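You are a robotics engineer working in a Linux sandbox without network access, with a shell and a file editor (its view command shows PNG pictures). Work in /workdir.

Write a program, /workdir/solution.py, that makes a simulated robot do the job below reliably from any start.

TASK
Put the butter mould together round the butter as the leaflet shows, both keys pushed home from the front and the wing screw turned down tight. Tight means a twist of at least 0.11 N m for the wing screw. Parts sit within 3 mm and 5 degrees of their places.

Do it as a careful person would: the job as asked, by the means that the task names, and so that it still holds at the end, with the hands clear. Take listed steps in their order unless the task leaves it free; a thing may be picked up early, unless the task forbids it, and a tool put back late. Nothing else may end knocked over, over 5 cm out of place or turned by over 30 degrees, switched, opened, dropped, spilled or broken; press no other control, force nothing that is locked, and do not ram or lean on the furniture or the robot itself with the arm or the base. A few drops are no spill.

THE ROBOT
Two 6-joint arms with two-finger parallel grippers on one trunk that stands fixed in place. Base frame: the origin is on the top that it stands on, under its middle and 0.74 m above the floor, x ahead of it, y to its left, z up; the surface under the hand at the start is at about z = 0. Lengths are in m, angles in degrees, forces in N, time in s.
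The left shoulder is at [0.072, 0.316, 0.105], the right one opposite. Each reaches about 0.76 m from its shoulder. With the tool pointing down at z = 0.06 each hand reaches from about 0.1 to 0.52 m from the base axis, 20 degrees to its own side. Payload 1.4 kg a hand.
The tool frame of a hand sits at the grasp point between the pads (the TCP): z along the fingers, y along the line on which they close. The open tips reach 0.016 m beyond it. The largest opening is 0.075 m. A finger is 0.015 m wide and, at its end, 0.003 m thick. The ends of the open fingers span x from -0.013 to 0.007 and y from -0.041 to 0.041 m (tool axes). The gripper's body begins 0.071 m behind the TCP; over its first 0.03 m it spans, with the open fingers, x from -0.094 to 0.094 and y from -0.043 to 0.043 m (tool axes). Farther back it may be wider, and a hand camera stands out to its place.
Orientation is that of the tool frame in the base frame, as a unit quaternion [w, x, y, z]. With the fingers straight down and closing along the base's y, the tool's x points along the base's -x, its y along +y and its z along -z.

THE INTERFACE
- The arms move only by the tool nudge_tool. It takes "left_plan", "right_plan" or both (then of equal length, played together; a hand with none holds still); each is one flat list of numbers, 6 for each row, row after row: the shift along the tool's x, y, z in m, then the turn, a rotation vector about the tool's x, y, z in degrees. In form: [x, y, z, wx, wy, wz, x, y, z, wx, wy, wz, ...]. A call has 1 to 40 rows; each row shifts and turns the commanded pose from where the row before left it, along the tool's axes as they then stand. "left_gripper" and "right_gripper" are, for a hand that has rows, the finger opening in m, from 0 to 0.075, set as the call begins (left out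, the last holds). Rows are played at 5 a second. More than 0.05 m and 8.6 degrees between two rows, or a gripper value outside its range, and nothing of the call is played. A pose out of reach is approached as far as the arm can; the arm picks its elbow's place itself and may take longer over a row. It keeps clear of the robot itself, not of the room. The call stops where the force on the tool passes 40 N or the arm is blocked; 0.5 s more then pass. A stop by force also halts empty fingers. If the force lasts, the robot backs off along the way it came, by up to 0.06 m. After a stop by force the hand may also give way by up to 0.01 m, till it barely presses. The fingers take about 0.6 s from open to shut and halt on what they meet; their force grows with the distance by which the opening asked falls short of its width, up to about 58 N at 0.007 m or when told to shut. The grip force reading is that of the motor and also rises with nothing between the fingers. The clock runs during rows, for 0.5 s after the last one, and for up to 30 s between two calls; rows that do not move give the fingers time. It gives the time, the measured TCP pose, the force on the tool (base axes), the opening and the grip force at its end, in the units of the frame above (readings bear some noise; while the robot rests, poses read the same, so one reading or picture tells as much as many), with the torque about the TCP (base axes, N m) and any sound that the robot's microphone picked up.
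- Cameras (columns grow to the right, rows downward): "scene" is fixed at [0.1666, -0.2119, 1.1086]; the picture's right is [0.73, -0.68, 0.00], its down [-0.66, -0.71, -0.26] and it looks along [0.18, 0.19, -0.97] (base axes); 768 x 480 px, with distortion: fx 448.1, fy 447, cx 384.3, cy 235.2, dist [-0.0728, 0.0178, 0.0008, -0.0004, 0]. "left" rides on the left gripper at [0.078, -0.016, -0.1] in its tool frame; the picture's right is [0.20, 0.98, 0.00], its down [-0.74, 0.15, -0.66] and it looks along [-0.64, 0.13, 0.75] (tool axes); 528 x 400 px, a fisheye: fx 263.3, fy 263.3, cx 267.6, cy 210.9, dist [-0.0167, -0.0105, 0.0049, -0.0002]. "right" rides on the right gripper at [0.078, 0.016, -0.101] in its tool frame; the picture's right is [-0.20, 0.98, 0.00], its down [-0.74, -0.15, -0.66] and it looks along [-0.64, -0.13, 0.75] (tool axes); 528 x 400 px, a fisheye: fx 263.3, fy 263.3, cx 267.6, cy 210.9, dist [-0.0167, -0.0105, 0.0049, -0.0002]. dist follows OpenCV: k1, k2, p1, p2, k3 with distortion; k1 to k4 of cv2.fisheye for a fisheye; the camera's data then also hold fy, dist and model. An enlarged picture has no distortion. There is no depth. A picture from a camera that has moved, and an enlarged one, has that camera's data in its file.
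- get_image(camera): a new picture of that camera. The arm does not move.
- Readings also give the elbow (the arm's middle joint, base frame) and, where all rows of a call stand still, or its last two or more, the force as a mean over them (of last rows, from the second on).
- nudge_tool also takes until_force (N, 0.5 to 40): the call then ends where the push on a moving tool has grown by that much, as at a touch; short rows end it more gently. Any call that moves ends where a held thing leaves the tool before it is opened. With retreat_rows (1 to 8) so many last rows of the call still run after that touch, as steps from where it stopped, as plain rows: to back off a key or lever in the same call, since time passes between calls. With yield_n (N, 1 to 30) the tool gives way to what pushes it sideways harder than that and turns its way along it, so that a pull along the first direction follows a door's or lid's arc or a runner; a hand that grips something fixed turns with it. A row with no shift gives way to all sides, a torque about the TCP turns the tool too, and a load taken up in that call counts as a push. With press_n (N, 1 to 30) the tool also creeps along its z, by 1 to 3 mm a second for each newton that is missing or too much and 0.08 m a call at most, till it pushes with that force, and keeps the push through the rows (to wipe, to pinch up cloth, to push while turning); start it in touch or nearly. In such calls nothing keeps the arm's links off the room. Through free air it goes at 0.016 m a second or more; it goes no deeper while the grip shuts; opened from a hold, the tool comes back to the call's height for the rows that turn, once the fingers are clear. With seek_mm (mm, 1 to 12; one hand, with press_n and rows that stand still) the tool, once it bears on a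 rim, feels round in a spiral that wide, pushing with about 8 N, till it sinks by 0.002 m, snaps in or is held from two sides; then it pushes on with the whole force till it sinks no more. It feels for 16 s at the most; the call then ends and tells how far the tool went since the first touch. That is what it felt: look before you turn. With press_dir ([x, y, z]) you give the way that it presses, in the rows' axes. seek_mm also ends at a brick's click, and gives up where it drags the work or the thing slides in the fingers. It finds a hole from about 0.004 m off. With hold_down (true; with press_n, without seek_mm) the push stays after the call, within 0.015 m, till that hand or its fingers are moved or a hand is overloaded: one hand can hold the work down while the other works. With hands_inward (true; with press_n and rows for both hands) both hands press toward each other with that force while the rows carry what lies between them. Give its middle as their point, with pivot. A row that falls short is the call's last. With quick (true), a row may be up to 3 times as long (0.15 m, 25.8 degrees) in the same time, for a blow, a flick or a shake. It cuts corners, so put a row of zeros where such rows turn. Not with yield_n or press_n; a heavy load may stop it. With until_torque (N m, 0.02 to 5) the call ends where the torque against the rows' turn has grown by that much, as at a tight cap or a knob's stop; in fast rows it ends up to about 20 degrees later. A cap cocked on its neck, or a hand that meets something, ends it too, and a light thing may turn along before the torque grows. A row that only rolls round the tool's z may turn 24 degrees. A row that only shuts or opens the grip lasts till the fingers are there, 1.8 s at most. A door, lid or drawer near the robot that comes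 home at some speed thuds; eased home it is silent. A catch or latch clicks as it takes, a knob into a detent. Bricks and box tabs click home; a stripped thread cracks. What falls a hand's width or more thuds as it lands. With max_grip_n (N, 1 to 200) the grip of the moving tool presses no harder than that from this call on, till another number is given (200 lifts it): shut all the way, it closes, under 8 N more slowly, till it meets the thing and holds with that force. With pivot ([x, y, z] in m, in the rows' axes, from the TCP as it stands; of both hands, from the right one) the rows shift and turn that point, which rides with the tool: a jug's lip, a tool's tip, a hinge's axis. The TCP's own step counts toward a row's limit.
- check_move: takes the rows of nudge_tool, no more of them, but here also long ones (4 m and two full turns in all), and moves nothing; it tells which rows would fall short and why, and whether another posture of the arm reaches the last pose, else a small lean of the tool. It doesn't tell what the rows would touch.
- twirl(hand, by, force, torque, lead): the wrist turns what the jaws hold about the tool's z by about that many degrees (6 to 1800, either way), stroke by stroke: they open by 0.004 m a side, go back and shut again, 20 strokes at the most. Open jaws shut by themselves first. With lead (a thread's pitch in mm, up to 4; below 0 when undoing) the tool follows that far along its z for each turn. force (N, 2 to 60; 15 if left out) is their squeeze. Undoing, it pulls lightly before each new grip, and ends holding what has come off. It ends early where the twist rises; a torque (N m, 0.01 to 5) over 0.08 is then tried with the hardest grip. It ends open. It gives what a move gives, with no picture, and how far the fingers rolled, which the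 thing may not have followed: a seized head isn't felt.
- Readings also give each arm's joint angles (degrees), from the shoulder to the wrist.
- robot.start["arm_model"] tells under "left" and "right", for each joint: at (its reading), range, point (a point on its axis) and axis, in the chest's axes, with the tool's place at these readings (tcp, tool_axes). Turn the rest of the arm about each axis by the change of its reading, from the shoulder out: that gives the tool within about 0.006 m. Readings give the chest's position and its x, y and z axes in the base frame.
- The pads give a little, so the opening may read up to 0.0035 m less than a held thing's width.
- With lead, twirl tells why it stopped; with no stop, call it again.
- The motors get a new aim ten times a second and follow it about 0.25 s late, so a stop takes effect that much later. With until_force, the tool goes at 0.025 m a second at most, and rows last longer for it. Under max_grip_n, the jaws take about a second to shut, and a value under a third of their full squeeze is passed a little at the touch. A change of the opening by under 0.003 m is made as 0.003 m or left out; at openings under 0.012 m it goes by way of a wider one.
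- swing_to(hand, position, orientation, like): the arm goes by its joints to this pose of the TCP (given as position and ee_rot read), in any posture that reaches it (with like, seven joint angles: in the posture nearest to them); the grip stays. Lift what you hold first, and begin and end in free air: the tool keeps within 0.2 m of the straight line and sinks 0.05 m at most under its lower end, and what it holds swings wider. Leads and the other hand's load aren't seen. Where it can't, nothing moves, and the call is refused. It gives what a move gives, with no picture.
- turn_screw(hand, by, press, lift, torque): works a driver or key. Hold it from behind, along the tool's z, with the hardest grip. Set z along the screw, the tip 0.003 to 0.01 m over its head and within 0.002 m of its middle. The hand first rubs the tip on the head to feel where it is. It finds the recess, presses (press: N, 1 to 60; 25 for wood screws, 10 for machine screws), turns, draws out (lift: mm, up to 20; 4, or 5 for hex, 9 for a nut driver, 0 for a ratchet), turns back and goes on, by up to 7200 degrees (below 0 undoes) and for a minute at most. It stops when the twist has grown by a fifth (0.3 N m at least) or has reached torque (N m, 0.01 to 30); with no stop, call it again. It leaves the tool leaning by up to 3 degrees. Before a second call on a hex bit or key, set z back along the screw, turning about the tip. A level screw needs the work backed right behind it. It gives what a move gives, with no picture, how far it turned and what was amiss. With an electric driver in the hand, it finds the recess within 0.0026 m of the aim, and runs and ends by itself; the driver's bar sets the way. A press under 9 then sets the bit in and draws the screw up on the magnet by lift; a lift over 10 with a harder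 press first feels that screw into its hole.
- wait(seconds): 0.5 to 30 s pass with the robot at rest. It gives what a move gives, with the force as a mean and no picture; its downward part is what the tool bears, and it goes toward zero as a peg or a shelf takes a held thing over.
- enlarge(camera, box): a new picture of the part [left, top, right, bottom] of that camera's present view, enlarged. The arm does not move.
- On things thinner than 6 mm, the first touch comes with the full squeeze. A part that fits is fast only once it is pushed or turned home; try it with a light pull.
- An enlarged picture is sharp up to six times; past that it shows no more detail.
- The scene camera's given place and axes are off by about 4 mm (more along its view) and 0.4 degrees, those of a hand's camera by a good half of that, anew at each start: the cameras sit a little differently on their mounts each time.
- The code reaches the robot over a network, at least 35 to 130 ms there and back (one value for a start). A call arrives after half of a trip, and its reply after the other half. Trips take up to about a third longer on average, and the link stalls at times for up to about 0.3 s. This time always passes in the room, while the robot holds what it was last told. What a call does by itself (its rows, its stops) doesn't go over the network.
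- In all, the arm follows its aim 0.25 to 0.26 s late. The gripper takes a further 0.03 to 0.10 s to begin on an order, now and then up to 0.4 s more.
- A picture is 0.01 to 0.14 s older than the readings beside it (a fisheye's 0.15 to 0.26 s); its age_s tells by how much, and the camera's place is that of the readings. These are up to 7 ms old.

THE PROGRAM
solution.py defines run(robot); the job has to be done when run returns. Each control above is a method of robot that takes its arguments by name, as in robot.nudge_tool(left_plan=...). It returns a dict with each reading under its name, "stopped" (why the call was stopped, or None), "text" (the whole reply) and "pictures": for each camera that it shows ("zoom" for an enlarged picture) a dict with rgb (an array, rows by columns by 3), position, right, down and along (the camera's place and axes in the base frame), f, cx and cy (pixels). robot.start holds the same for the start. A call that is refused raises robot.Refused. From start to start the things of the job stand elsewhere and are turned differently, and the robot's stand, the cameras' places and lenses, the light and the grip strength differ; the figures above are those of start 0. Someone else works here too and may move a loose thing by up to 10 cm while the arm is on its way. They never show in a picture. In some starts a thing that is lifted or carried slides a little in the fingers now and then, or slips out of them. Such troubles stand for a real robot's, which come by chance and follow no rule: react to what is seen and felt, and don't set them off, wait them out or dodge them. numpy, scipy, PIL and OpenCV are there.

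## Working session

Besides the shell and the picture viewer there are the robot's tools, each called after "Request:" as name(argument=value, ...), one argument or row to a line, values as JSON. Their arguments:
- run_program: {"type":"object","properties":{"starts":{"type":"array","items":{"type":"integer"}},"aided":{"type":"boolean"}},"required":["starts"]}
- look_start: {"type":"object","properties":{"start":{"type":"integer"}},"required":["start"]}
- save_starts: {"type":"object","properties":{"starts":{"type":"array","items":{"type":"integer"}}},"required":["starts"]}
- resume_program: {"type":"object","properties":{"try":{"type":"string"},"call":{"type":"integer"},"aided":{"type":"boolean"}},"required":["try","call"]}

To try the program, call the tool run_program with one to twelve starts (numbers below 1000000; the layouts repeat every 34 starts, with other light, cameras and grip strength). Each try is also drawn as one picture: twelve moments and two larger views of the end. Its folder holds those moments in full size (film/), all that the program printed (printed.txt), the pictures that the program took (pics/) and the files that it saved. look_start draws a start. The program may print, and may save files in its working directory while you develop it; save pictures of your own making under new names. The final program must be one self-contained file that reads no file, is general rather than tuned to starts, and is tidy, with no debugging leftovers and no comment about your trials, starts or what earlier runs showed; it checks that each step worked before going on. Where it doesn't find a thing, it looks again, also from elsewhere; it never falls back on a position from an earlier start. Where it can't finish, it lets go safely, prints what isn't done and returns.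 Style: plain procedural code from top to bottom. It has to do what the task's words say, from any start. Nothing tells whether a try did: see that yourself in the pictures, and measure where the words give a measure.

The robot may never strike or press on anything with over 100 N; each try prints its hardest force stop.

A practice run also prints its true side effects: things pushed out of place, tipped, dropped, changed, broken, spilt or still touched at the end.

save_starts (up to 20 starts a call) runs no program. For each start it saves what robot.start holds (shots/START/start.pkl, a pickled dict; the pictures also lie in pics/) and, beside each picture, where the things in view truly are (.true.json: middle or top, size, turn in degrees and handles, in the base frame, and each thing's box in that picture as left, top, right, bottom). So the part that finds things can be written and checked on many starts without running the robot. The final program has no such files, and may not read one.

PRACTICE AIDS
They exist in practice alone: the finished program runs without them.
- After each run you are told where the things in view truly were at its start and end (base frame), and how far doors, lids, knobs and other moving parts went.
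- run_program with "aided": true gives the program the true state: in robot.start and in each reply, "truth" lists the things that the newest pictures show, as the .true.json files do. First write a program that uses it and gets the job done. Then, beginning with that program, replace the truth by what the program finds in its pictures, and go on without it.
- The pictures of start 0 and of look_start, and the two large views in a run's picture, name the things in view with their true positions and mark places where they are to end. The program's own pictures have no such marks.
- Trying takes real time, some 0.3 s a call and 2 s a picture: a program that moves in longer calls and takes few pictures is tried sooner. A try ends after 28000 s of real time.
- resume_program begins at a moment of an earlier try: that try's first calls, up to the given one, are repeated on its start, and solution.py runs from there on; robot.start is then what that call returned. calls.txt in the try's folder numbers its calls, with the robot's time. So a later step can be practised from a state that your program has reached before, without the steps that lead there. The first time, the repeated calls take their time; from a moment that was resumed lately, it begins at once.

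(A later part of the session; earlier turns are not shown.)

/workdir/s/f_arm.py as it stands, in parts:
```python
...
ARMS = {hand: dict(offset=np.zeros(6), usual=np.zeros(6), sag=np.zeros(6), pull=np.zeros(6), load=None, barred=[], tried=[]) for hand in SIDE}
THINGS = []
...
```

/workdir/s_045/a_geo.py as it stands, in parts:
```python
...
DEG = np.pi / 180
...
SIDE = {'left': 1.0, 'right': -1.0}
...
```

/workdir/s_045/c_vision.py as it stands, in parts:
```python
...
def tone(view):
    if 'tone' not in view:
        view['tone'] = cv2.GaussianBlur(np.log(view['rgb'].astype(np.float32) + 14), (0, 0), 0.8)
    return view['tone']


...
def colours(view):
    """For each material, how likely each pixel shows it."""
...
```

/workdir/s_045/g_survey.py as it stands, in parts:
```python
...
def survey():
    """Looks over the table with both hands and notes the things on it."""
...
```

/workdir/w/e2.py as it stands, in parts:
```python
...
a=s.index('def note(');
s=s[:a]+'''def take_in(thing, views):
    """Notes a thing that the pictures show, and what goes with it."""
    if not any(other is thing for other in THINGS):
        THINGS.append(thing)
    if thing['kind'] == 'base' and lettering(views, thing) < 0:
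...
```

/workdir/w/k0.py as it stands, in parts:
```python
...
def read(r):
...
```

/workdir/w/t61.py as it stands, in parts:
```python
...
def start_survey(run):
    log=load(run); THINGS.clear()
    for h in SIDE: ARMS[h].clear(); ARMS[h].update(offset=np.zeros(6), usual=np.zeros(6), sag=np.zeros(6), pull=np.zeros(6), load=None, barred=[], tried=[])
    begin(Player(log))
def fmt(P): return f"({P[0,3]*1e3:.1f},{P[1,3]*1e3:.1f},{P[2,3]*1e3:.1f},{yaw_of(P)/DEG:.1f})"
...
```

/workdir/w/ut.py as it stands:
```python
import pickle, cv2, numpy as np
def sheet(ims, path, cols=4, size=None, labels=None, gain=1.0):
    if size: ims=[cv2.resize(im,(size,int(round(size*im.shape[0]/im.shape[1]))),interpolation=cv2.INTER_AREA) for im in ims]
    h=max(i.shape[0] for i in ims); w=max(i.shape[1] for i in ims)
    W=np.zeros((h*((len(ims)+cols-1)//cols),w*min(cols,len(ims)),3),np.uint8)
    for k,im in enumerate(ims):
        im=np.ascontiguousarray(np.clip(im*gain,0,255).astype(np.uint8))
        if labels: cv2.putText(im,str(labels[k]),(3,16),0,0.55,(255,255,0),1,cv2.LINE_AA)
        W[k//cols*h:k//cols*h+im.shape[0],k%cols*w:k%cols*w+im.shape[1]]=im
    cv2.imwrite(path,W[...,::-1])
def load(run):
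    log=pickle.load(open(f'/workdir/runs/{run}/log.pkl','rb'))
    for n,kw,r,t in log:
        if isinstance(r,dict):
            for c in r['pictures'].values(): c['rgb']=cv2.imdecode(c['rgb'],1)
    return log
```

```bash
cd /workdir; cat > w/t72.py <<'E'
import sys; RUN=sys.argv[1]; sys.argv=sys.argv[:1]
exec(open('w/t61.py').read())
import resource
def rss(): return resource.getrusage(resource.RUSAGE_SELF).ru_maxrss//1024
_find=find
def find(kind,views,*a,**k):
    t=_find(kind,views,*a,**k)
    if k.get('lean')==3.0 and t and t['match']>.6: print(' ',views[0]['hand'],np.round(views[0]['read']/DEG)[0],kind,fmt(t['pose']),round(t['match'],2),t['edges'],round(t['colour'],2))
    return t
_r=rough_offsets
def rough_offsets(views):
    global V; V=views
    print('rss',rss()); o=_r(views); print({h:v/DEG for h,v in o.items()},'rss',rss()); return o
start_survey(RUN); survey(); print('rss',rss())
print(*[t['kind']+fmt(t['pose'])+f"{t.get('match',0):.2f}" for t in THINGS],ARMS['left']['usual']/DEG,ARMS['right']['usual']/DEG)
sheet([v['rgb'] for v in V],'w/a.png',4,None)
E
python3 w/t72.py 045_start55; cat s/d_find.py
```

```text
rss 215
  left 20.0 full rack (342.8,543.2,-15.2,-105.0) 0.86 431 1.12
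  left 20.0 bar (554.4,379.5,-9.5,0.8) 0.83 68 0.8
  left 20.0 pattern (188.3,306.4,0.4,-117.0) 0.78 36 0.74
  left -24.0 base (409.9,209.6,-17.4,-179.1) 0.86 319 0.86
  left -24.0 bar (526.6,380.8,-15.3,-179.5) 0.77 83 1.01
  left -24.0 press (501.7,85.4,-5.4,43.0) 0.74 52 0.73
  left -5.0 base (410.7,202.6,-6.2,-178.9) 0.89 304 0.87
  left -5.0 bar (539.8,373.4,-8.9,177.8) 0.79 69 0.54
  left -5.0 butter (400.3,11.5,-4.3,92.4) 0.79 39 1.01
  left -5.0 pattern (164.9,310.6,-1.4,-117.3) 0.79 34 0.47
  left -5.0 press (523.0,69.1,-11.6,39.0) 0.82 66 1.21
  left 20.0 base (424.9,197.1,-3.9,-178.6) 0.89 300 0.24
  left 20.0 full rack (337.5,539.0,-14.1,-104.8) 0.89 332 0.36
  right -20.0 press (661.0,-191.6,-3.5,-67.7) 0.64 31 0.4
  right 25.0 base (437.0,209.3,3.8,-4.3) 0.89 235 0.62
  right 25.0 press (534.7,62.4,0.9,33.9) 0.84 39 0.86
  right 5.0 butter (408.4,23.3,1.0,88.1) 0.76 37 0.92
  right 5.0 pattern (673.9,-37.0,-4.5,65.4) 0.6 45 0.48
  right 5.0 press (538.3,67.2,-4.0,33.9) 0.82 64 1.13
{'left': array([-0.74, -0.45, -0.57, -1.42, -0.88,  2.02]), 'right': array([ 0.01, -0.1 , -0.15, -0.39,  0.44, -2.65])} rss 399
rss 490
leaflet(722.0,-75.0,0.0,-91.0)0.00 base(434.4,201.4,0.0,178.6)0.85 rack(364.4,547.8,0.0,-107.7)0.82 bar(570.7,372.0,0.0,177.7)0.81 butter(413.9,12.9,5.0,-90.4)0.68 pattern(199.1,315.3,0.0,59.2)0.85 press(540.9,62.7,0.0,-143.9)0.80 end(286.8,572.6,5.0,-107.7)0.00 end(324.9,560.4,5.0,-107.7)0.00 side(363.1,548.2,5.0,-107.7)0.00 side(401.2,536.0,5.0,-107.7)0.00 screw(441.0,522.9,5.0,-107.5)0.85 slab(413.3,13.4,0.0,89.6)0.94 key(314.0,44.8,0.0,78.2)0.82 key(338.9,-162.4,0.0,106.8)0.75 [-0.86 -0.51 -0.59 -1.79 -0.45  2.28] [ 0.14  0.01 -0.19 -0.62  0.87 -2.24]


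# ---------------------------------------------------------------- finding things on the table

CELL = 0.005
CELLS = np.stack(np.meshgrid(np.arange(-0.1, 0.85, CELL), np.arange(-0.85, 0.9, CELL), [0.0]), -1)[:, :, 0]
TABLE = {'inland': np.where(CELLS[..., 0] > 0, 1.0, 0.0)}
UPRIGHT = np.eye(4)


def on_map(chart, points):
    return lookup(chart, (points[..., :2] - CELLS[0, 0, :2]) / CELL)


def resting(kind, attitude):
    """The pose of a thing that lies on the table in this attitude, with its middle over the origin."""
    corners = apply(attitude, SHAPES[kind]['corners'])
    low, high = corners.min(0), corners.max(0)
    return shift(-(low[0] + high[0]) / 2, -(low[1] + high[1]) / 2, SHAPES['slab']['high'][2] * (kind == 'butter') - low[2]) @ attitude


def middle_of(thing):
    body = SHAPES[thing['kind']]
    return apply(thing['pose'], (body['low'] + body['high']) / 2)


def unexplained(view, scene):
    """How much each pixel may show something new: not the robot, and none of the known things."""
    mask = np.ones(view['rgb'].shape[:2], np.float32)
    for thing in scene:
        for pr in SHAPES[thing['kind']]['prisms']:
            cv2.fillConvexPoly(mask, cv2.convexHull(np.int32(np.clip(pixels(view, apply(thing['pose'], pr['corners'])), -5000, 5000) + 0.5)), 0)
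    return mask * (1 - colours(view)['robot'])


def likeness(view, own):
    """How much each pixel looks like this material, in light or shade."""
    c = colours(view)
    return c[own] + {'wood': 0.6 * c['walnut'], 'walnut': 0.4 * c['wood'], 'butter': 0.2 * c['wood'], 'white': 0.3 * c['wood']}[own]


def colour_evidence(kind, views, scene):
    """For each picture three maps: usable pixels, those of the thing's colour, and those of the ground round it."""
    own, maps = SHAPES[kind]['colour'], []
    for view in views:
        c, usable = colours(view), unexplained(view, [thing for thing in scene if thing['kind'] != 'slab'])
        maps.append((usable, usable * likeness(view, own), usable * (c['table'] + c['white'] * (own != 'white'))))
    return maps


def colour_score(views, maps, poses, body, ring):
    """How well the colours speak for a thing at each of these poses; a picture that shows otherwise counts against it."""
    score = np.zeros(len(poses))
    for view, (usable, own, ground) in zip(views, maps):
        near = np.flatnonzero(in_picture(view, pixels(view, poses[:, :3, 3]), -20))
        uv = lens(view, np.float32(apply(inv(view['pose']) @ poses[near], np.vstack([body, ring]))))
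        on, round_it = uv[:, :len(body)], uv[:, len(body):]
        a, b = lookup(usable, on).mean(1), lookup(usable, round_it).mean(1)
        score[near] += np.minimum(a, b) * (2 * lookup(own, on).mean(1) * lookup(ground, round_it).mean(1) / (a * b + 0.01) - 0.5)
    return score


def candidates(kind, views, scene, attitude, near, count):
    """The places and turns at which the colours speak most for the thing."""
    rest, maps = resting(kind, attitude), colour_evidence(kind, views, scene)
    corners, body = apply(rest, SHAPES[kind]['corners']), apply(rest, SHAPES[kind]['body'][:30])
    half = corners.max(0)[:2]
    pitch = np.clip(half.min() / 3.5, 4 * MM, 20 * MM)
    ring = np.c_[np.vstack([rect(*(2 * half + 2.5 * pitch)) * (u, v) for u, v in ((1, 1), (1, 0.35), (0.65, 1), (0.2, 1))]), np.zeros(16)]
    x, y = grid(np.arange(0.03, 0.8, pitch), np.arange(-0.8, 0.8, pitch))
    places = np.c_[x, y, np.full(len(x), body[:, 2].mean())]
    free = distance(obstacles([thing for thing in scene if {thing['kind'], kind} != {'butter', 'slab'}]), places) > 0.012
    places = places[free & (on_map(TABLE['inland'], places) > 0.01) & (True if near is None else norm(places[:, :2] - near[:2]) < near[2])]
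    seen = [[lookup(m, pixels(view, places)) for m in three[:2]] for view, three in zip(views, maps)]
    usable, own = np.sum(seen, 0)
    places = places[np.argsort(0.5 * usable - own)[:min(400, np.sum(own > 0.25 * usable + 0.1))]]
    yaws = np.linspace(-np.pi, np.pi, int(np.clip(5 * half.max() / pitch, 20, 48)), endpoint=False)
    i, yaw = grid(np.arange(len(places)), yaws)
    poses = flat(places[i, 0], places[i, 1], yaw)
    score, found = colour_score(views, maps, poses, body, ring), []
    while len(found) < count and len(score) and score.max() > 0:
        k = score.argmax()
        found.append(dict(kind=kind, pose=poses[k] @ rest, colour=score[k], pitch=pitch, turn=yaws[1] - yaws[0]))
        score[(norm(poses[:, :2, 3] - poses[k, :2, 3]) < 1.5 * half.min() + pitch) & (np.abs(wrap(yaw - yaw[k])) < 0.6)] = 0
    return found


def clearest(views, thing, scene, count):
    """The pictures that show most of the thing."""
    sizes = np.array([len(outline(view, thing, scene + [thing], 9)['uv']) for view in views])
    return [views[k] for k in np.argsort(-sizes)[:count] if sizes[k] > 5]


def find(kind, views, scene, attitudes=(UPRIGHT,), near=None, count=4, lean=0.0):
    """The thing of this kind that fits the pictures best, beside those of the scene; None if there is none."""
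    found = [thing for attitude in attitudes for thing in candidates(kind, views, scene, attitude, near, count)]
    best, top = None, max([thing['colour'] for thing in found], default=0)
    for thing in found:
        chosen = clearest(views, thing, scene, 3) if thing['colour'] > 0.55 * top else []
        if chosen:
            step = thing['pitch'] / MM
            doubt = freedom(shift(*thing['pose'][:3, 3]), (step, step, 4 * lean), (lean, lean, 0.7 * thing['turn'] / DEG))
            fit(chosen, [thing], scene + [thing], [[(thing, doubt)]], (9, 5, 3), (2, 1.2))
            thing['score'] = thing['match'] + 0.25 * thing['colour'] / top
            if thing['match'] > 0.3 and (best is None or thing['score'] > best['score']):
                best = thing
    return best


def spot(kind, views, scene, attitudes=(UPRIGHT,), near=None):
    """Searches all the pictures together and, if that leaves a doubt, each by itself; None where nothing fits well."""
    thing = find(kind, views, scene, attitudes, near)
    if thing and thing['match'] > 0.75:
        return thing
    found = [thing] + [find(kind, [view], scene, attitudes, near) for view in views]
    return max((thing for thing in found if thing and thing['match'] > 0.6 and thing['colour'] > 0.4), key=lambda thing: thing['match'], default=None)


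def chart_table(views):
    """Charts how far each spot lies inside the table's edge, and returns the leaflet, whose foot covers a strip of it."""
    seen = [pixels(view, CELLS) for view in views]
    blue = np.max([lookup(colours(view)['table'], uv) * in_picture(view, uv) for view, uv in zip(views, seen)], 0) > 0.7
    count, labels, stats, _ = cv2.connectedComponentsWithStats(cv2.morphologyEx(np.uint8(blue), cv2.MORPH_OPEN, np.ones((3, 3))))
    top = np.zeros(blue.shape, np.uint8)
    cv2.fillConvexPoly(top, cv2.convexHull(cv2.findNonZero(np.uint8(labels == 1 + stats[1:, cv2.CC_STAT_AREA].argmax()))), 1)
    TABLE['inland'] = cv2.distanceTransform(top, cv2.DIST_L2, 3) * CELL
    along, deep = grid(np.linspace(-200, 200, 17), (-88, -70))
    strips = [np.c_[along, deep], np.c_[along, -193 - deep]] + [np.c_[np.full(3, end), (-88, -75, -62)] for end in (-222, 222)]
    x, y, yaw = grid(np.arange(0.45, 0.85, 0.008), np.arange(-0.6, 0.6, 0.015), np.arange(-115, -64, 4) * DEG)
    poses = flat(x, y, yaw)
    foot, front, left, right = (on_map(blue, apply(poses, np.c_[strip, 0 * strip[:, 0]] * MM)).mean(1) for strip in strips)
    score = front - foot + 0.25 * (left + right)
    return dict(kind='leaflet', pose=poses[score.argmax()])
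```

View /workdir/w/a.png

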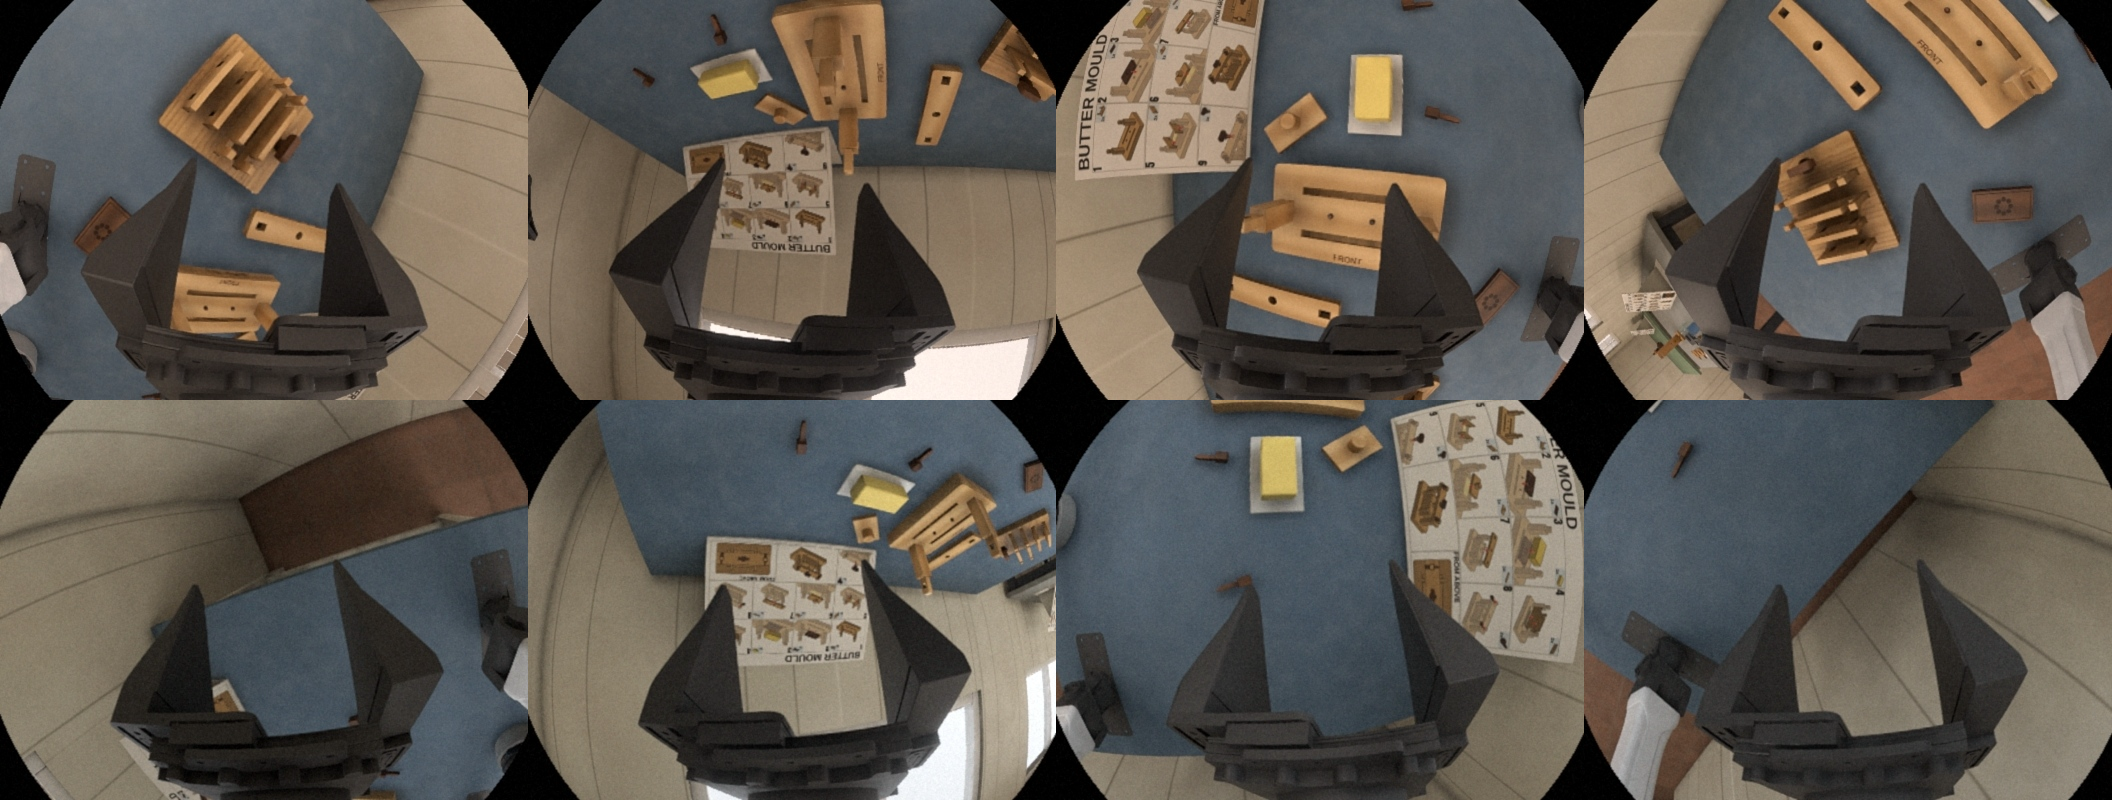

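```bash
cd /workdir; ls runs/045_start55/pics | grep png | head -24 | tr '\n' ' '; grep -n "def load" -A8 w/ut.py w/dv.py; python3 - <<'E'
s=open('w/t72.py').read()
s=s.replace("start_survey(RUN); survey()","""_load=load
def load(run):
    log=_load(run); fs=[f for f in sorted(glob.glob(f'runs/{run}/pics/*.png')) if not f.split('/')[-1].startswith('000')][:60]; ims=[cv2.imread(f)[...,::-1].copy() for f in fs]
    for n,kw,r,t in log[1:45]:
        for p in (r.get('pictures') or {}).values() if n in('get_image','enlarge') else ():
            c=[im for im in ims if im.shape==p['rgb'].shape]
            if c:
                im=min(c,key=lambda im:np.abs(im[::4,::4].astype(int)-p['rgb'][::4,::4]).mean())
                if np.abs(im.astype(int)-p['rgb']).mean()<4: p['rgb']=im
                else: print('no png')
    return log
start_survey(RUN); survey()""")
open('w/t72.py','w').write(s)
E
python3 w/t72.py 045_start55
```

```text
000_left.png 000_right.png 000_scene.png 006_left.png 007_zoom.png 008_zoom.png 011_right.png 012_zoom.png 013_zoom.png 017_left.png 020_left.png 024_left.png 027_left.png 034_right.png 037_right.png 041_right.png 044_right.png 051_left.png 054_left.png 061_right.png 068_left.png 072_left.png 076_left.png 082_right.png w/ut.py:11:def load(run):
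w/ut.py-12-    log=pickle.load(open(f'/workdir/runs/{run}/log.pkl','rb'))
w/ut.py-13-    for n,kw,r,t in log:
w/ut.py-14-        if isinstance(r,dict):
w/ut.py-15-            for c in r['pictures'].values(): c['rgb']=cv2.imdecode(c['rgb'],1)
w/ut.py-16-    return log
rss 233
  left 20.0 full rack (342.7,543.3,-15.3,-104.9) 0.87 428 1.17
  left 20.0 bar (554.2,379.5,-9.5,0.9) 0.84 72 0.82
  left 20.0 pattern (188.8,306.2,0.6,-116.8) 0.78 36 0.77
  left -5.0 butter (400.0,14.1,0.5,-87.6) 0.79 41 0.46
  left 20.0 base (425.0,197.1,-3.6,-178.5) 0.89 301 0.22
  left 20.0 full rack (337.5,538.9,-14.2,-105.0) 0.89 333 0.37
  right -20.0 press (698.4,-200.6,-4.6,-157.3) 0.61 20 0.44
  right 25.0 base (435.6,207.7,5.0,-3.8) 0.9 240 0.6
  right 25.0 press (537.6,65.0,-1.3,-146.2) 0.81 36 0.93
  right 5.0 base (440.6,197.4,16.6,-6.0) 0.77 49 0.18
  right 5.0 full rack (474.1,221.7,10.9,-3.5) 0.65 61 0.27
  right 5.0 bar (447.7,174.0,18.9,175.2) 0.74 25 0.45
  right 5.0 butter (408.7,22.1,1.8,-92.0) 0.81 40 0.9
  right 5.0 pattern (674.3,-36.8,-5.6,66.4) 0.62 45 0.5
  right 5.0 press (537.4,66.2,-1.1,-146.0) 0.81 65 1.16
{'left': array([ 0.52, -0.77, -0.85, -0.54,  5.02, 27.7 ]), 'right': array([ 0.07,  0.1 ,  0.15, -0.01, -0.7 ,  0.09])} rss 400
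rss 491
leaflet(714.0,-60.0,0.0,-91.0)0.00 key(333.2,-142.2,0.0,98.9)0.78 key(307.5,59.0,0.0,76.3)0.79 [ 0.88 -1.02 -1.13 -0.56  4.86 27.  ] [ 0.38  0.15  0.06 -0.3   0.   -0.21]
```

```bash
cd /workdir; sed -n 1,66p s/c_vision.py
```

```text
# ---------------------------------------------------------------- pictures: lens, colours, edges

COLOURS = {  # log red/green, log green/blue and log brightness, each against the table's: mean and spread
    'table': ((0.0, 0.0, -0.1), (0.07, 0.07, 0.45)),
    'wood': ((0.42, 0.52, 0.25), (0.10, 0.11, 0.40)),
    'walnut': ((0.46, 0.38, -0.50), (0.12, 0.11, 0.30)),
    'butter': ((0.29, 0.70, 0.60), (0.07, 0.11, 0.25)),
    'white': ((0.20, 0.20, 0.55), (0.07, 0.08, 0.25)),
    'robot': ((0.19, 0.17, -0.75), (0.07, 0.07, 0.35)),
}


def lens(view, X):
    """The pixels of points in the camera's frame."""
    if view.get('model') == 'fisheye':
        r = np.hypot(X[..., 0], X[..., 1]) + 1e-9
        angle = np.minimum(np.arctan2(r, X[..., 2]), 1.4)
        scale = angle * np.polyval(np.r_[view['dist'][::-1], 1], angle * angle) / r
        x, y = scale * X[..., 0], scale * X[..., 1]
    else:
        z = np.maximum(X[..., 2], MM)
        x, y = X[..., 0] / z, X[..., 1] / z
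        if 'dist' in view:
            k1, k2, p1, p2, k3 = view['dist']
            r2 = np.minimum(x * x + y * y, 2.0)
            scale = 1 + r2 * (k1 + r2 * (k2 + r2 * k3))
            x, y = x * scale + 2 * p1 * x * y + p2 * (r2 + 2 * x * x), y * scale + p1 * (r2 + 2 * y * y) + 2 * p2 * x * y
    return np.stack([view['f'] * x + view['cx'] - 0.5, view.get('fy', view['f']) * y + view['cy'] - 0.5], -1)


def pixels(view, points):
    return lens(view, apply(inv(view['pose']), points))


def in_picture(view, uv, border=4):
    height, width = view['rgb'].shape[:2]
    ok = (uv[..., 0] > border) & (uv[..., 0] < width - 1 - border) & (uv[..., 1] > border) & (uv[..., 1] < height - 1 - border)
    return ok & (norm(uv - (view['cx'], view['cy'])) < 275 - border) if view.get('model') == 'fisheye' else ok


def lookup(image, uv):
    """The picture's values at these pixels, zero outside it."""
    u, v = (uv[..., 0] + 0.5).astype(int), (uv[..., 1] + 0.5).astype(int)
    height, width = image.shape[:2]
    return image[np.clip(v, 0, height - 1), np.clip(u, 0, width - 1)] * ((u >= 0) & (u < width) & (v >= 0) & (v < height))


def tone(view):
    if 'tone' not in view:
        view['tone'] = cv2.GaussianBlur(np.log(view['rgb'].astype(np.float32) + 14), (0, 0), 0.8)
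    return view['tone']


def yellowness(view):
    """A picture in which butter stands out from all else, whatever the shadows."""
    if 'yellowness' not in view:
        view['yellowness'] = tone(view) @ np.float32([-1.5, 3, -1.5])
    return view['yellowness']


def image_of(view, butter):
    return yellowness(view) if butter else tone(view)
```

```bash
cd /workdir; sed -n 66,243p s/c_vision.py
```

```text
def colours(view):
    """For each material, how likely each pixel shows it."""
    if 'colours' not in view:
        wide = tone(view.get('whole', view))[::3, ::3].reshape(-1, 3)
        bluish = wide[(wide[:, 2] - wide[:, 0] > 0.15) & (wide[:, 1] > 3.8)]
        red, green, blue = cv2.split(tone(view) - (np.median(bluish, 0) if len(bluish) > 300 else np.float32([4.4, 4.6, 4.8])))
        features = red - green, green - blue, green
        cost = np.array([sum(((f - m) / s)**2 for f, m, s in zip(features, *model)) for model in COLOURS.values()])
        likely = (1 + cost / 4)**-3.5
        view['colours'] = dict(zip(COLOURS, likely / likely.sum(0)))
    return view['colours']


def edge_maps(view, blur, butter):
    """For twelve directions, how near each pixel is to an edge across that direction."""
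    if (blur, butter) not in view:
        smooth = cv2.GaussianBlur(image_of(view, butter), (0, 0), 1.0)
        gx, gy = cv2.Sobel(smooth, cv2.CV_32F, 1, 0) / 4, cv2.Sobel(smooth, cv2.CV_32F, 0, 1) / 4
        xx, xy, yy = (g if butter else cv2.transform(g, np.ones((1, 3))) for g in (gx * gx, gx * gy, gy * gy))
        power, angle = view.get('mask', 1) * (xx + yy) / (xx + yy + 0.06**2), np.arctan2(2 * xy, xx - yy)
        reach = cv2.getStructuringElement(cv2.MORPH_ELLIPSE, (blur, blur))
        maps = [cv2.dilate(np.uint8(255 * power * np.exp(4 * np.cos(angle - k * np.pi / 6) - 4)), reach) for k in range(12)]
        view[blur, butter] = np.array([cv2.GaussianBlur(m, (0, 0), 0.5 + blur / 3) for m in maps])
    return view[blur, butter]


def edge_support(maps, uv, normals):
    k = np.round(np.arctan2(normals[..., 1], normals[..., 0]) * 12 / np.pi).astype(int) % 12
    u, v = (uv[..., 0] + 0.5).astype(int), (uv[..., 1] + 0.5).astype(int)
    return maps[k, np.clip(v, 0, maps.shape[1] - 1), np.clip(u, 0, maps.shape[2] - 1)] / 255


def edges_across(image, uv, normals, reach):
    """The places and strengths of the four strongest edges along each normal."""
    s = np.arange(-reach - 2, reach + 3, dtype=np.float32)
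    profile = 0
    for aside in (-2, 0, 2):
        xy = np.float32(uv[:, None] + normals[:, None] * s[:, None] + aside * (normals[:, ::-1] * (1, -1))[:, None])
        profile = profile + cv2.remap(image, xy[..., 0], xy[..., 1], cv2.INTER_LINEAR, borderMode=cv2.BORDER_REPLICATE) / 3
    slope = norm(np.atleast_3d(profile[:, 2:] - profile[:, :-2]))
    a, b, c = slope[:, :-2], slope[:, 1:-1], slope[:, 2:]
    peaks, places = np.where((b >= a) & (b > c), b, 0), s[2:-2] + 0.5 * (a - c) / np.minimum(a - 2 * b + c, -1e-6)
    best = np.argsort(-peaks, 1)[:, :4]
    return np.take_along_axis(places, best, 1), np.take_along_axis(peaks, best, 1)


# ---------------------------------------------------------------- fitting the shapes to pictures

def covers(view, scene):
    """All that can hide something in this picture, as prisms with their pose."""
    found = [(SHAPES[thing['kind']]['prisms'], thing['pose']) for thing in scene]
    return found + [(prisms, view['pose'] @ T) for prisms, T in view['grippers']]


def in_sight(view, points, scene, owner=None):
    """Which points the camera sees; a point that is sunk a little in another thing than its owner still counts."""
    free, eye = in_picture(view, pixels(view, points)), view['pose'][:3, 3]
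    for prisms, T in covers(view, scene):
        if free.any():
            lead = 0 if owner and T is owner['pose'] else 4 * MM
            free[free] = ~hidden(prisms, apply(inv(T), points[free] + lead * unit(eye - points[free])), apply(inv(T), eye))
    return free


def outline(view, thing, scene, spacing):
    """The thing's edges as the picture should show them: pixels, normals, and how a twist moves them."""
    body, T, C = SHAPES.get(thing['kind'], FINGER), thing['pose'], view['pose']
    to_eye = apply(inv(T), C[:3, 3]) - body['points']
    rim = ((body['n1'] * to_eye).sum(1) > 0) != ((body['n2'] * to_eye).sum(1) > 0)
    middle, across = body['n1'] + body['n2'], np.cross(body['along'], to_eye)
    facing = unit(np.where(rim[:, None], across * np.sign((across * middle).sum(1))[:, None], middle))
    rounded = body['points'] + body['bevel'][:, None] * (facing - middle / (1 + (body['n1'] * body['n2']).sum(1))[:, None])
    points = apply(T, rounded * (1, thing.get('squeezed', 1), 1))
    uv = pixels(view, points)
    tangent = pixels(view, points + 1.5 * MM * body['along'] @ T[:3, :3].T) - uv
    spaced = np.diff(np.floor(np.cumsum(np.minimum(norm(tangent) / spacing, 1))), prepend=0) > 0
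    too_fine = body['printed'] & (view['f'] * MM < 2.5 * norm(to_eye))
    i = np.flatnonzero(spaced & (rim | ~(body['smooth'] | (body['colour'] == 'butter'))) & ~too_fine & in_picture(view, uv))
    i = i[in_sight(view, apply(T, body['points'][i] + 0.2 * MM * body['outward'][i]), scene, thing)]
    points, uv = points[i], uv[i]
    slope = np.stack([pixels(view, points + 1e-5 * e) - uv for e in np.eye(3)], -1) / 1e-5
    return dict(view=view, thing=thing, uv=uv, normals=unit(tangent[i, ::-1] * (-1, 1)), scale=view['f'] / norm(points - C[:3, 3]),
                butter=thing['kind'] == 'butter', motion=np.concatenate([slope, np.cross(points[:, None], slope)], -1))


def freedom(T, shifts, turns):
    """Twists, as columns, for shifts (mm) along and turns (degrees) about the axes of T."""
    spread = np.r_[np.multiply(shifts, MM), np.multiply(turns, DEG)]
    R = T[:3, :3]
    return (np.block([[R, skew(T[:3, 3]) @ R], [np.zeros((3, 3)), R]]) * spread)[:, spread > 0]


def sliding(thing, shifts, turns):
    return freedom(shift(*thing['pose'][:3, 3]), (shifts, shifts, 0), (0, 0, turns))


def together(items, twists):
    return [(item, twists) for item in items]


def fit(views, fitted, scene, doubts, blurs=(), tolerances=(3, 1.5, 0.8, 0.5)):
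    """Moves cameras and things till the edges of the fitted things match the pictures.

    Each doubt is a list of (view or thing, twists of one standard deviation), moved by the same unknowns. With blurs a
    random search comes first. Each fitted thing is rated; the unknowns are returned, doubt by doubt."""
    ends = np.cumsum([doubt[0][1].shape[1] for doubt in doubts])
    items = {id(item): item for item in views + fitted + [item for doubt in doubts for item, _ in doubt]}
    moves = {key: np.zeros((6, ends[-1])) for key in items}
    for doubt, end in zip(doubts, ends):
        for item, twists in doubt:
            moves[id(item)][:, end - twists.shape[1]:end] += twists
    x = np.zeros(ends[-1])
    for tolerance in ([None] if blurs else []) + list(tolerances):
        terms = [outline(view, thing, scene, 5 if tolerance else 9) for view in views for thing in fitted]
        terms = [term for term in terms if len(term['uv']) > 3]
        for term in terms:
            term['slope'] = term['motion'] @ (moves[id(term['thing'])] - moves[id(term['view'])])
        step = refining_step(terms, x, tolerance) if tolerance or not terms else searching_step(terms, len(x), blurs)
        x += step
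        for key, item in items.items():
            item['pose'] = screw_motion(moves[key] @ step) @ item['pose']
    for thing in fitted:
        rate(thing, [term for term in terms if term['thing'] is thing])
    rate(fitted[0], [term for term in terms if term['thing'] is fitted[0] or term['thing'].get('on') is fitted[0]])
    return np.split(x, ends[:-1])


def rate(thing, terms):
    """Notes how many of its edges show, how well they match, and how well those match that hold it in the weakest direction."""
    weights = np.concatenate([term['weight'] for term in terms] + [np.zeros(5)])
    across = [np.einsum('ni,nij->nj', term['normals'], term['motion'][..., :2]) / term['scale'][:, None] for term in terms]
    holds = (np.vstack(across + [np.zeros((5, 2))]) @ disc(1, corners=16).T)**2
    thing.update(edges=len(weights) - 5, match=weights.mean(), weakest=((weights @ holds + 3) / (holds.sum(0) + 5)).min())


def stands_out(thing, views, scene):
    """How much better the pictures are explained with this thing than without: its own edges have to show, those behind it must not."""
    def merits(view, things, among):
        terms = [outline(view, each, among, 5) for each in things if each['kind'] != 'leaflet']
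        return np.concatenate([edge_support(edge_maps(view, 3, t['butter']), t['uv'], t['normals']) - 0.3 for t in terms] + [[]])

    own = np.concatenate([merits(view, [thing], scene + [thing]) for view in views])
    behind = sum(merits(view, scene, scene).sum() - merits(view, scene, scene + [thing]).sum() for view in views)
    return (own.sum() - behind) / (len(own) + 10)


def searching_step(terms, unknowns, blurs):
    rng = np.random.default_rng(0)
    slopes = np.concatenate([term['slope'].reshape(-1, unknowns) for term in terms])
    strength, directions = np.linalg.eigh(slopes.T @ slopes / len(slopes))
    tries = rng.normal(size=(900, unknowns)) * (np.arange(900) > 0)[:, None]
    for blur in blurs:
        score = sum(edge_support(edge_maps(t['view'], blur, t['butter']), t['uv'] + np.moveaxis(t['slope'] @ tries.T, 2, 0), t['normals']).sum(1) for t in terms)
        best = tries[np.argsort(0.004 * (tries**2).sum(1) - score / (len(slopes) / 2))[:30]]
        jitter = np.minimum(0.5, 0.25 * blur / np.sqrt(np.abs(strength) + 1e-9))
        tries = np.repeat(best, 30, 0) + (rng.normal(size=tries.shape) * jitter) @ directions.T
        tries[::30] = best
    return best[0]


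def refining_step(terms, x, tolerance):
    for term in terms:
        image = image_of(term['view'], term['butter'])
        term['places'], term['powers'] = edges_across(image, term['uv'], term['normals'], int(3 * tolerance + 3))
        term['rate'] = np.einsum('ni,nip->np', term['normals'], term['slope'])
    step = np.zeros(len(x))
    for _ in range(6):
        H, g = np.eye(len(x)), -(x + step)
        for term in terms:
            spread = np.hypot(min(tolerance, term['thing'].get('leash', tolerance)), (0.4 if term['butter'] else 0.15) * MM * term['scale'])
            misses = term['places'] - (term['rate'] @ step)[:, None]
            good = term['powers']**2 / (term['powers']**2 + 0.06**2) * np.exp(-0.5 * (misses / (1.5 * spread[:, None]))**2)
            term['weight'] = good.max(1)
            weighted = term['rate'].T * term['weight'] / (3 * spread)**2
            H, g = H + weighted @ term['rate'], g + weighted @ misses[np.arange(len(good)), good.argmax(1)]
        step = step + np.linalg.solve(H, g)
    return step
```

```bash
cd /workdir; cat > w/t73.py <<'E'
exec(open('w/env.py').read())
for n in '017_left 020_left 024_left 027_left 037_right'.split():
    im=cv2.imread(f'runs/045_start55/pics/{n}.png')[...,::-1].copy()
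    for k,i in (('png',im),('jpg',cv2.imdecode(cv2.imencode('.jpg',im,[1,97])[1],1))):
        wide=tone(dict(rgb=i))[::3,::3].reshape(-1,3); b=wide[(wide[:,2]-wide[:,0]>.15)&(wide[:,1]>3.8)]
        c=colours(dict(rgb=i))
        print(n,k,len(b),np.median(b,0),{k:round(float(v.mean()),2) for k,v in c.items()})
E
python3 w/t73.py
```

```text
017_left png 435 [4.49 4.58 4.65] {'table': 0.41, 'wood': 0.09, 'walnut': 0.04, 'butter': 0.0, 'white': 0.23, 'robot': 0.23}
017_left jpg 887 [4.5  4.59 4.66] {'table': 0.41, 'wood': 0.09, 'walnut': 0.04, 'butter': 0.0, 'white': 0.23, 'robot': 0.23}
020_left png 267 [4.41 4.5  4.57] {'table': 0.03, 'wood': 0.38, 'walnut': 0.19, 'butter': 0.02, 'white': 0.1, 'robot': 0.28}
020_left jpg 479 [4.43 4.52 4.59] {'table': 0.24, 'wood': 0.1, 'walnut': 0.05, 'butter': 0.01, 'white': 0.37, 'robot': 0.23}
024_left png 186 [4.55 4.64 4.71] {'table': 0.06, 'wood': 0.29, 'walnut': 0.18, 'butter': 0.03, 'white': 0.2, 'robot': 0.25}
024_left jpg 391 [4.53 4.62 4.69] {'table': 0.38, 'wood': 0.1, 'walnut': 0.04, 'butter': 0.02, 'white': 0.23, 'robot': 0.23}
027_left png 101 [4.51 4.61 4.68] {'table': 0.05, 'wood': 0.28, 'walnut': 0.17, 'butter': 0.02, 'white': 0.2, 'robot': 0.29}
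027_left jpg 235 [4.52 4.6  4.67] {'table': 0.05, 'wood': 0.29, 'walnut': 0.17, 'butter': 0.02, 'white': 0.19, 'robot': 0.28}
037_right png 5902 [4.48 4.61 4.71] {'table': 0.29, 'wood': 0.05, 'walnut': 0.03, 'butter': 0.01, 'white': 0.38, 'robot': 0.23}
037_right jpg 5838 [4.48 4.61 4.7 ] {'table': 0.29, 'wood': 0.05, 'walnut': 0.03, 'butter': 0.01, 'white': 0.39, 'robot': 0.23}
```

```bash
cd /workdir; cat > w/t74.py <<'E'
exec(open('w/env.py').read())
import random; random.seed(0)
def ref(w,new):
    bl=w[:,2]-w[:,0]
    if new:
        lit=(w[:,1]>3.8)&(w[:,1]<5.3); thr=np.percentile(bl[lit],97)-.12
        b=w[lit&(bl>thr)]
    else: b=w[(bl>.15)&(w[:,1]>3.8)]
    return np.median(b,0) if len(b)>300 or new else np.float32([4.4,4.6,4.8]),len(b)
for d in sorted(glob.glob('runs/04[45]_start*')):
    o=d[5:]
    for h in SIDE:
        fs=sorted(glob.glob(f'{d}/pics/*_{h}.png'))[1:]
        fs=random.sample(fs,min(25,len(fs)))
        if not fs: continue
        R=[]
        for f in fs:
            w=tone(dict(rgb=cv2.imread(f)[...,::-1].copy()))[::3,::3].reshape(-1,3)
            (a,n),(b,m)=ref(w,0),ref(w,1); R.append([a[2]-a[0],b[2]-b[0],b[1],b[1]-a[1],m])
        R=np.array(R); o+=f" | old {R[:,0].min():.2f}-{R[:,0].max():.2f} new {R[:,1].min():.2f} {np.median(R[:,1]):.2f} {R[:,1].max():.2f} g {R[:,2].min():.1f}-{R[:,2].max():.1f} dg {R[:,3].min():.2f} {R[:,3].max():.2f} n{R[:,4].min():.0f}"
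    print(o)
E
python3 w/t74.py
```

```text
044_start36 | old 0.27-0.31 new 0.27 0.30 0.31 g 4.5-4.6 dg 0.00 0.01 n3736 | old 0.31-0.35 new 0.31 0.34 0.35 g 4.4-4.5 dg 0.00 0.01 n4427
044_start42 | old 0.19-0.22 new 0.18 0.21 0.22 g 4.5-4.7 dg -0.03 -0.00 n3796 | old 0.20-0.23 new 0.20 0.21 0.22 g 4.4-4.7 dg -0.01 0.00 n6319
044_start44 | old 0.27-0.30 new 0.27 0.29 0.30 g 4.4-4.7 dg 0.00 0.01 n985 | old 0.32-0.36 new 0.32 0.35 0.36 g 4.5-4.7 dg 0.00 0.01 n3358
044_start48 | old 0.26-0.29 new 0.26 0.28 0.29 g 4.5-4.8 dg 0.00 0.01 n3716 | old 0.22-0.25 new 0.21 0.23 0.25 g 4.4-4.8 dg -0.00 0.00 n3531
044_start49 | old 0.23-0.27 new 0.23 0.26 0.27 g 4.3-4.6 dg -0.00 0.00 n3820 | old 0.24-0.28 new 0.24 0.26 0.28 g 4.4-4.8 dg -0.00 0.01 n5944
044_start50 | old 0.30-0.33 new 0.30 0.32 0.33 g 4.6-4.9 dg 0.00 0.01 n2540 | old 0.29-0.32 new 0.29 0.31 0.32 g 4.5-4.7 dg -0.00 0.00 n3769
044_start52 | old 0.30-0.33 new 0.30 0.32 0.33 g 4.4-4.8 dg 0.00 0.01 n3093 | old 0.30-0.34 new 0.30 0.32 0.34 g 4.4-4.8 dg 0.00 0.03 n4394
044_start53 | old 0.30-0.33 new 0.30 0.32 0.34 g 4.4-4.8 dg 0.00 0.01 n5088 | old 0.26-0.31 new 0.26 0.29 0.31 g 4.4-4.7 dg -0.00 0.01 n5773
044_start54 | old 0.24-0.30 new 0.24 0.28 0.30 g 4.3-4.8 dg 0.00 0.01 n3307 | old 0.27-0.30 new 0.27 0.28 0.30 g 4.4-4.8 dg 0.00 0.00 n5173
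044_start55 | old 0.16-0.40 new 0.10 0.12 0.13 g 4.4-4.8 dg -0.17 0.23 n6510 | old 0.21-0.23 new 0.21 0.22 0.23 g 4.4-4.7 dg -0.00 -0.00 n3777
044_start56 | old 0.27-0.31 new 0.27 0.29 0.31 g 4.3-4.7 dg -0.00 0.01 n759 | old 0.31-0.34 new 0.31 0.33 0.34 g 4.4-4.7 dg -0.01 0.01 n5864
044_start57 | old 0.26-0.29 new 0.26 0.27 0.29 g 4.3-4.7 dg 0.00 0.01 n4050 | old 0.31-0.37 new 0.31 0.36 0.38 g 4.3-4.8 dg 0.00 0.01 n4648
045_start52 | old 0.30-0.33 new 0.30 0.32 0.33 g 4.4-4.8 dg 0.00 0.01 n5980 | old 0.24-0.33 new 0.15 0.31 0.33 g 4.3-4.8 dg -0.11 0.02 n1165
045_start53 | old 0.30-0.33 new 0.30 0.32 0.34 g 4.4-4.7 dg -0.00 0.01 n4871 | old 0.26-0.30 new 0.26 0.29 0.30 g 4.3-4.6 dg -0.00 0.01 n3249
045_start55 | old 0.15-0.40 new 0.10 0.11 0.13 g 4.4-4.9 dg -0.25 0.21 n4120 | old 0.21-0.23 new 0.21 0.22 0.23 g 4.5-4.7 dg -0.00 0.00 n4985
045_start57 | old 0.24-0.28 new 0.23 0.27 0.28 g 4.2-4.6 dg -0.02 0.00 n659 | old 0.30-0.37 new 0.30 0.36 0.37 g 4.3-4.7 dg -0.00 0.01 n1064
045_start69 | old 0.20-0.25 new 0.19 0.24 0.25 g 4.4-4.8 dg -0.01 0.01 n4145 | old 0.28-0.33 new 0.28 0.31 0.33 g 4.4-4.7 dg 0.00 0.01 n5036
045_start70 | old 0.20-0.24 new 0.20 0.23 0.23 g 4.4-4.7 dg -0.01 -0.00 n3513 | old 0.18-0.23 new 0.18 0.22 0.23 g 4.4-4.7 dg -0.02 0.00 n3395
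045_start71 | old 0.20-0.24 new 0.20 0.22 0.24 g 4.5-4.9 dg -0.02 0.00 n4558 | old 0.30-0.34 new 0.30 0.32 0.34 g 4.6-4.9 dg 0.00 0.01 n3753
045_start72 | old 0.26-0.30 new 0.26 0.28 0.30 g 4.6-4.8 dg -0.00 0.00 n4745 | old 0.23-0.27 new 0.23 0.25 0.27 g 4.4-4.8 dg -0.00 0.00 n3868
045_start73 | old 0.26-0.28 new 0.26 0.26 0.28 g 4.4-4.6 dg 0.00 0.00 n5370 | old 0.29-0.32 new 0.30 0.31 0.32 g 4.4-4.7 dg 0.00 0.00 n5155
045_start74 | old 0.30-0.35 new 0.31 0.34 0.35 g 4.3-4.7 dg 0.00 0.02 n5251 | old 0.29-0.32 new 0.29 0.30 0.32 g 4.3-4.7 dg 0.00 0.01 n2733
045_start75 | old 0.29-0.32 new 0.30 0.32 0.32 g 4.4-4.7 dg 0.00 0.02 n5173 | old 0.30-0.35 new 0.30 0.33 0.35 g 4.6-4.7 dg 0.00 0.03 n3133
045_start77 | old 0.22-0.26 new 0.21 0.25 0.26 g 4.4-4.8 dg -0.01 0.00 n2972 | old 0.20-0.22 new 0.19 0.21 0.22 g 4.4-4.8 dg -0.01 0.01 n3666
```

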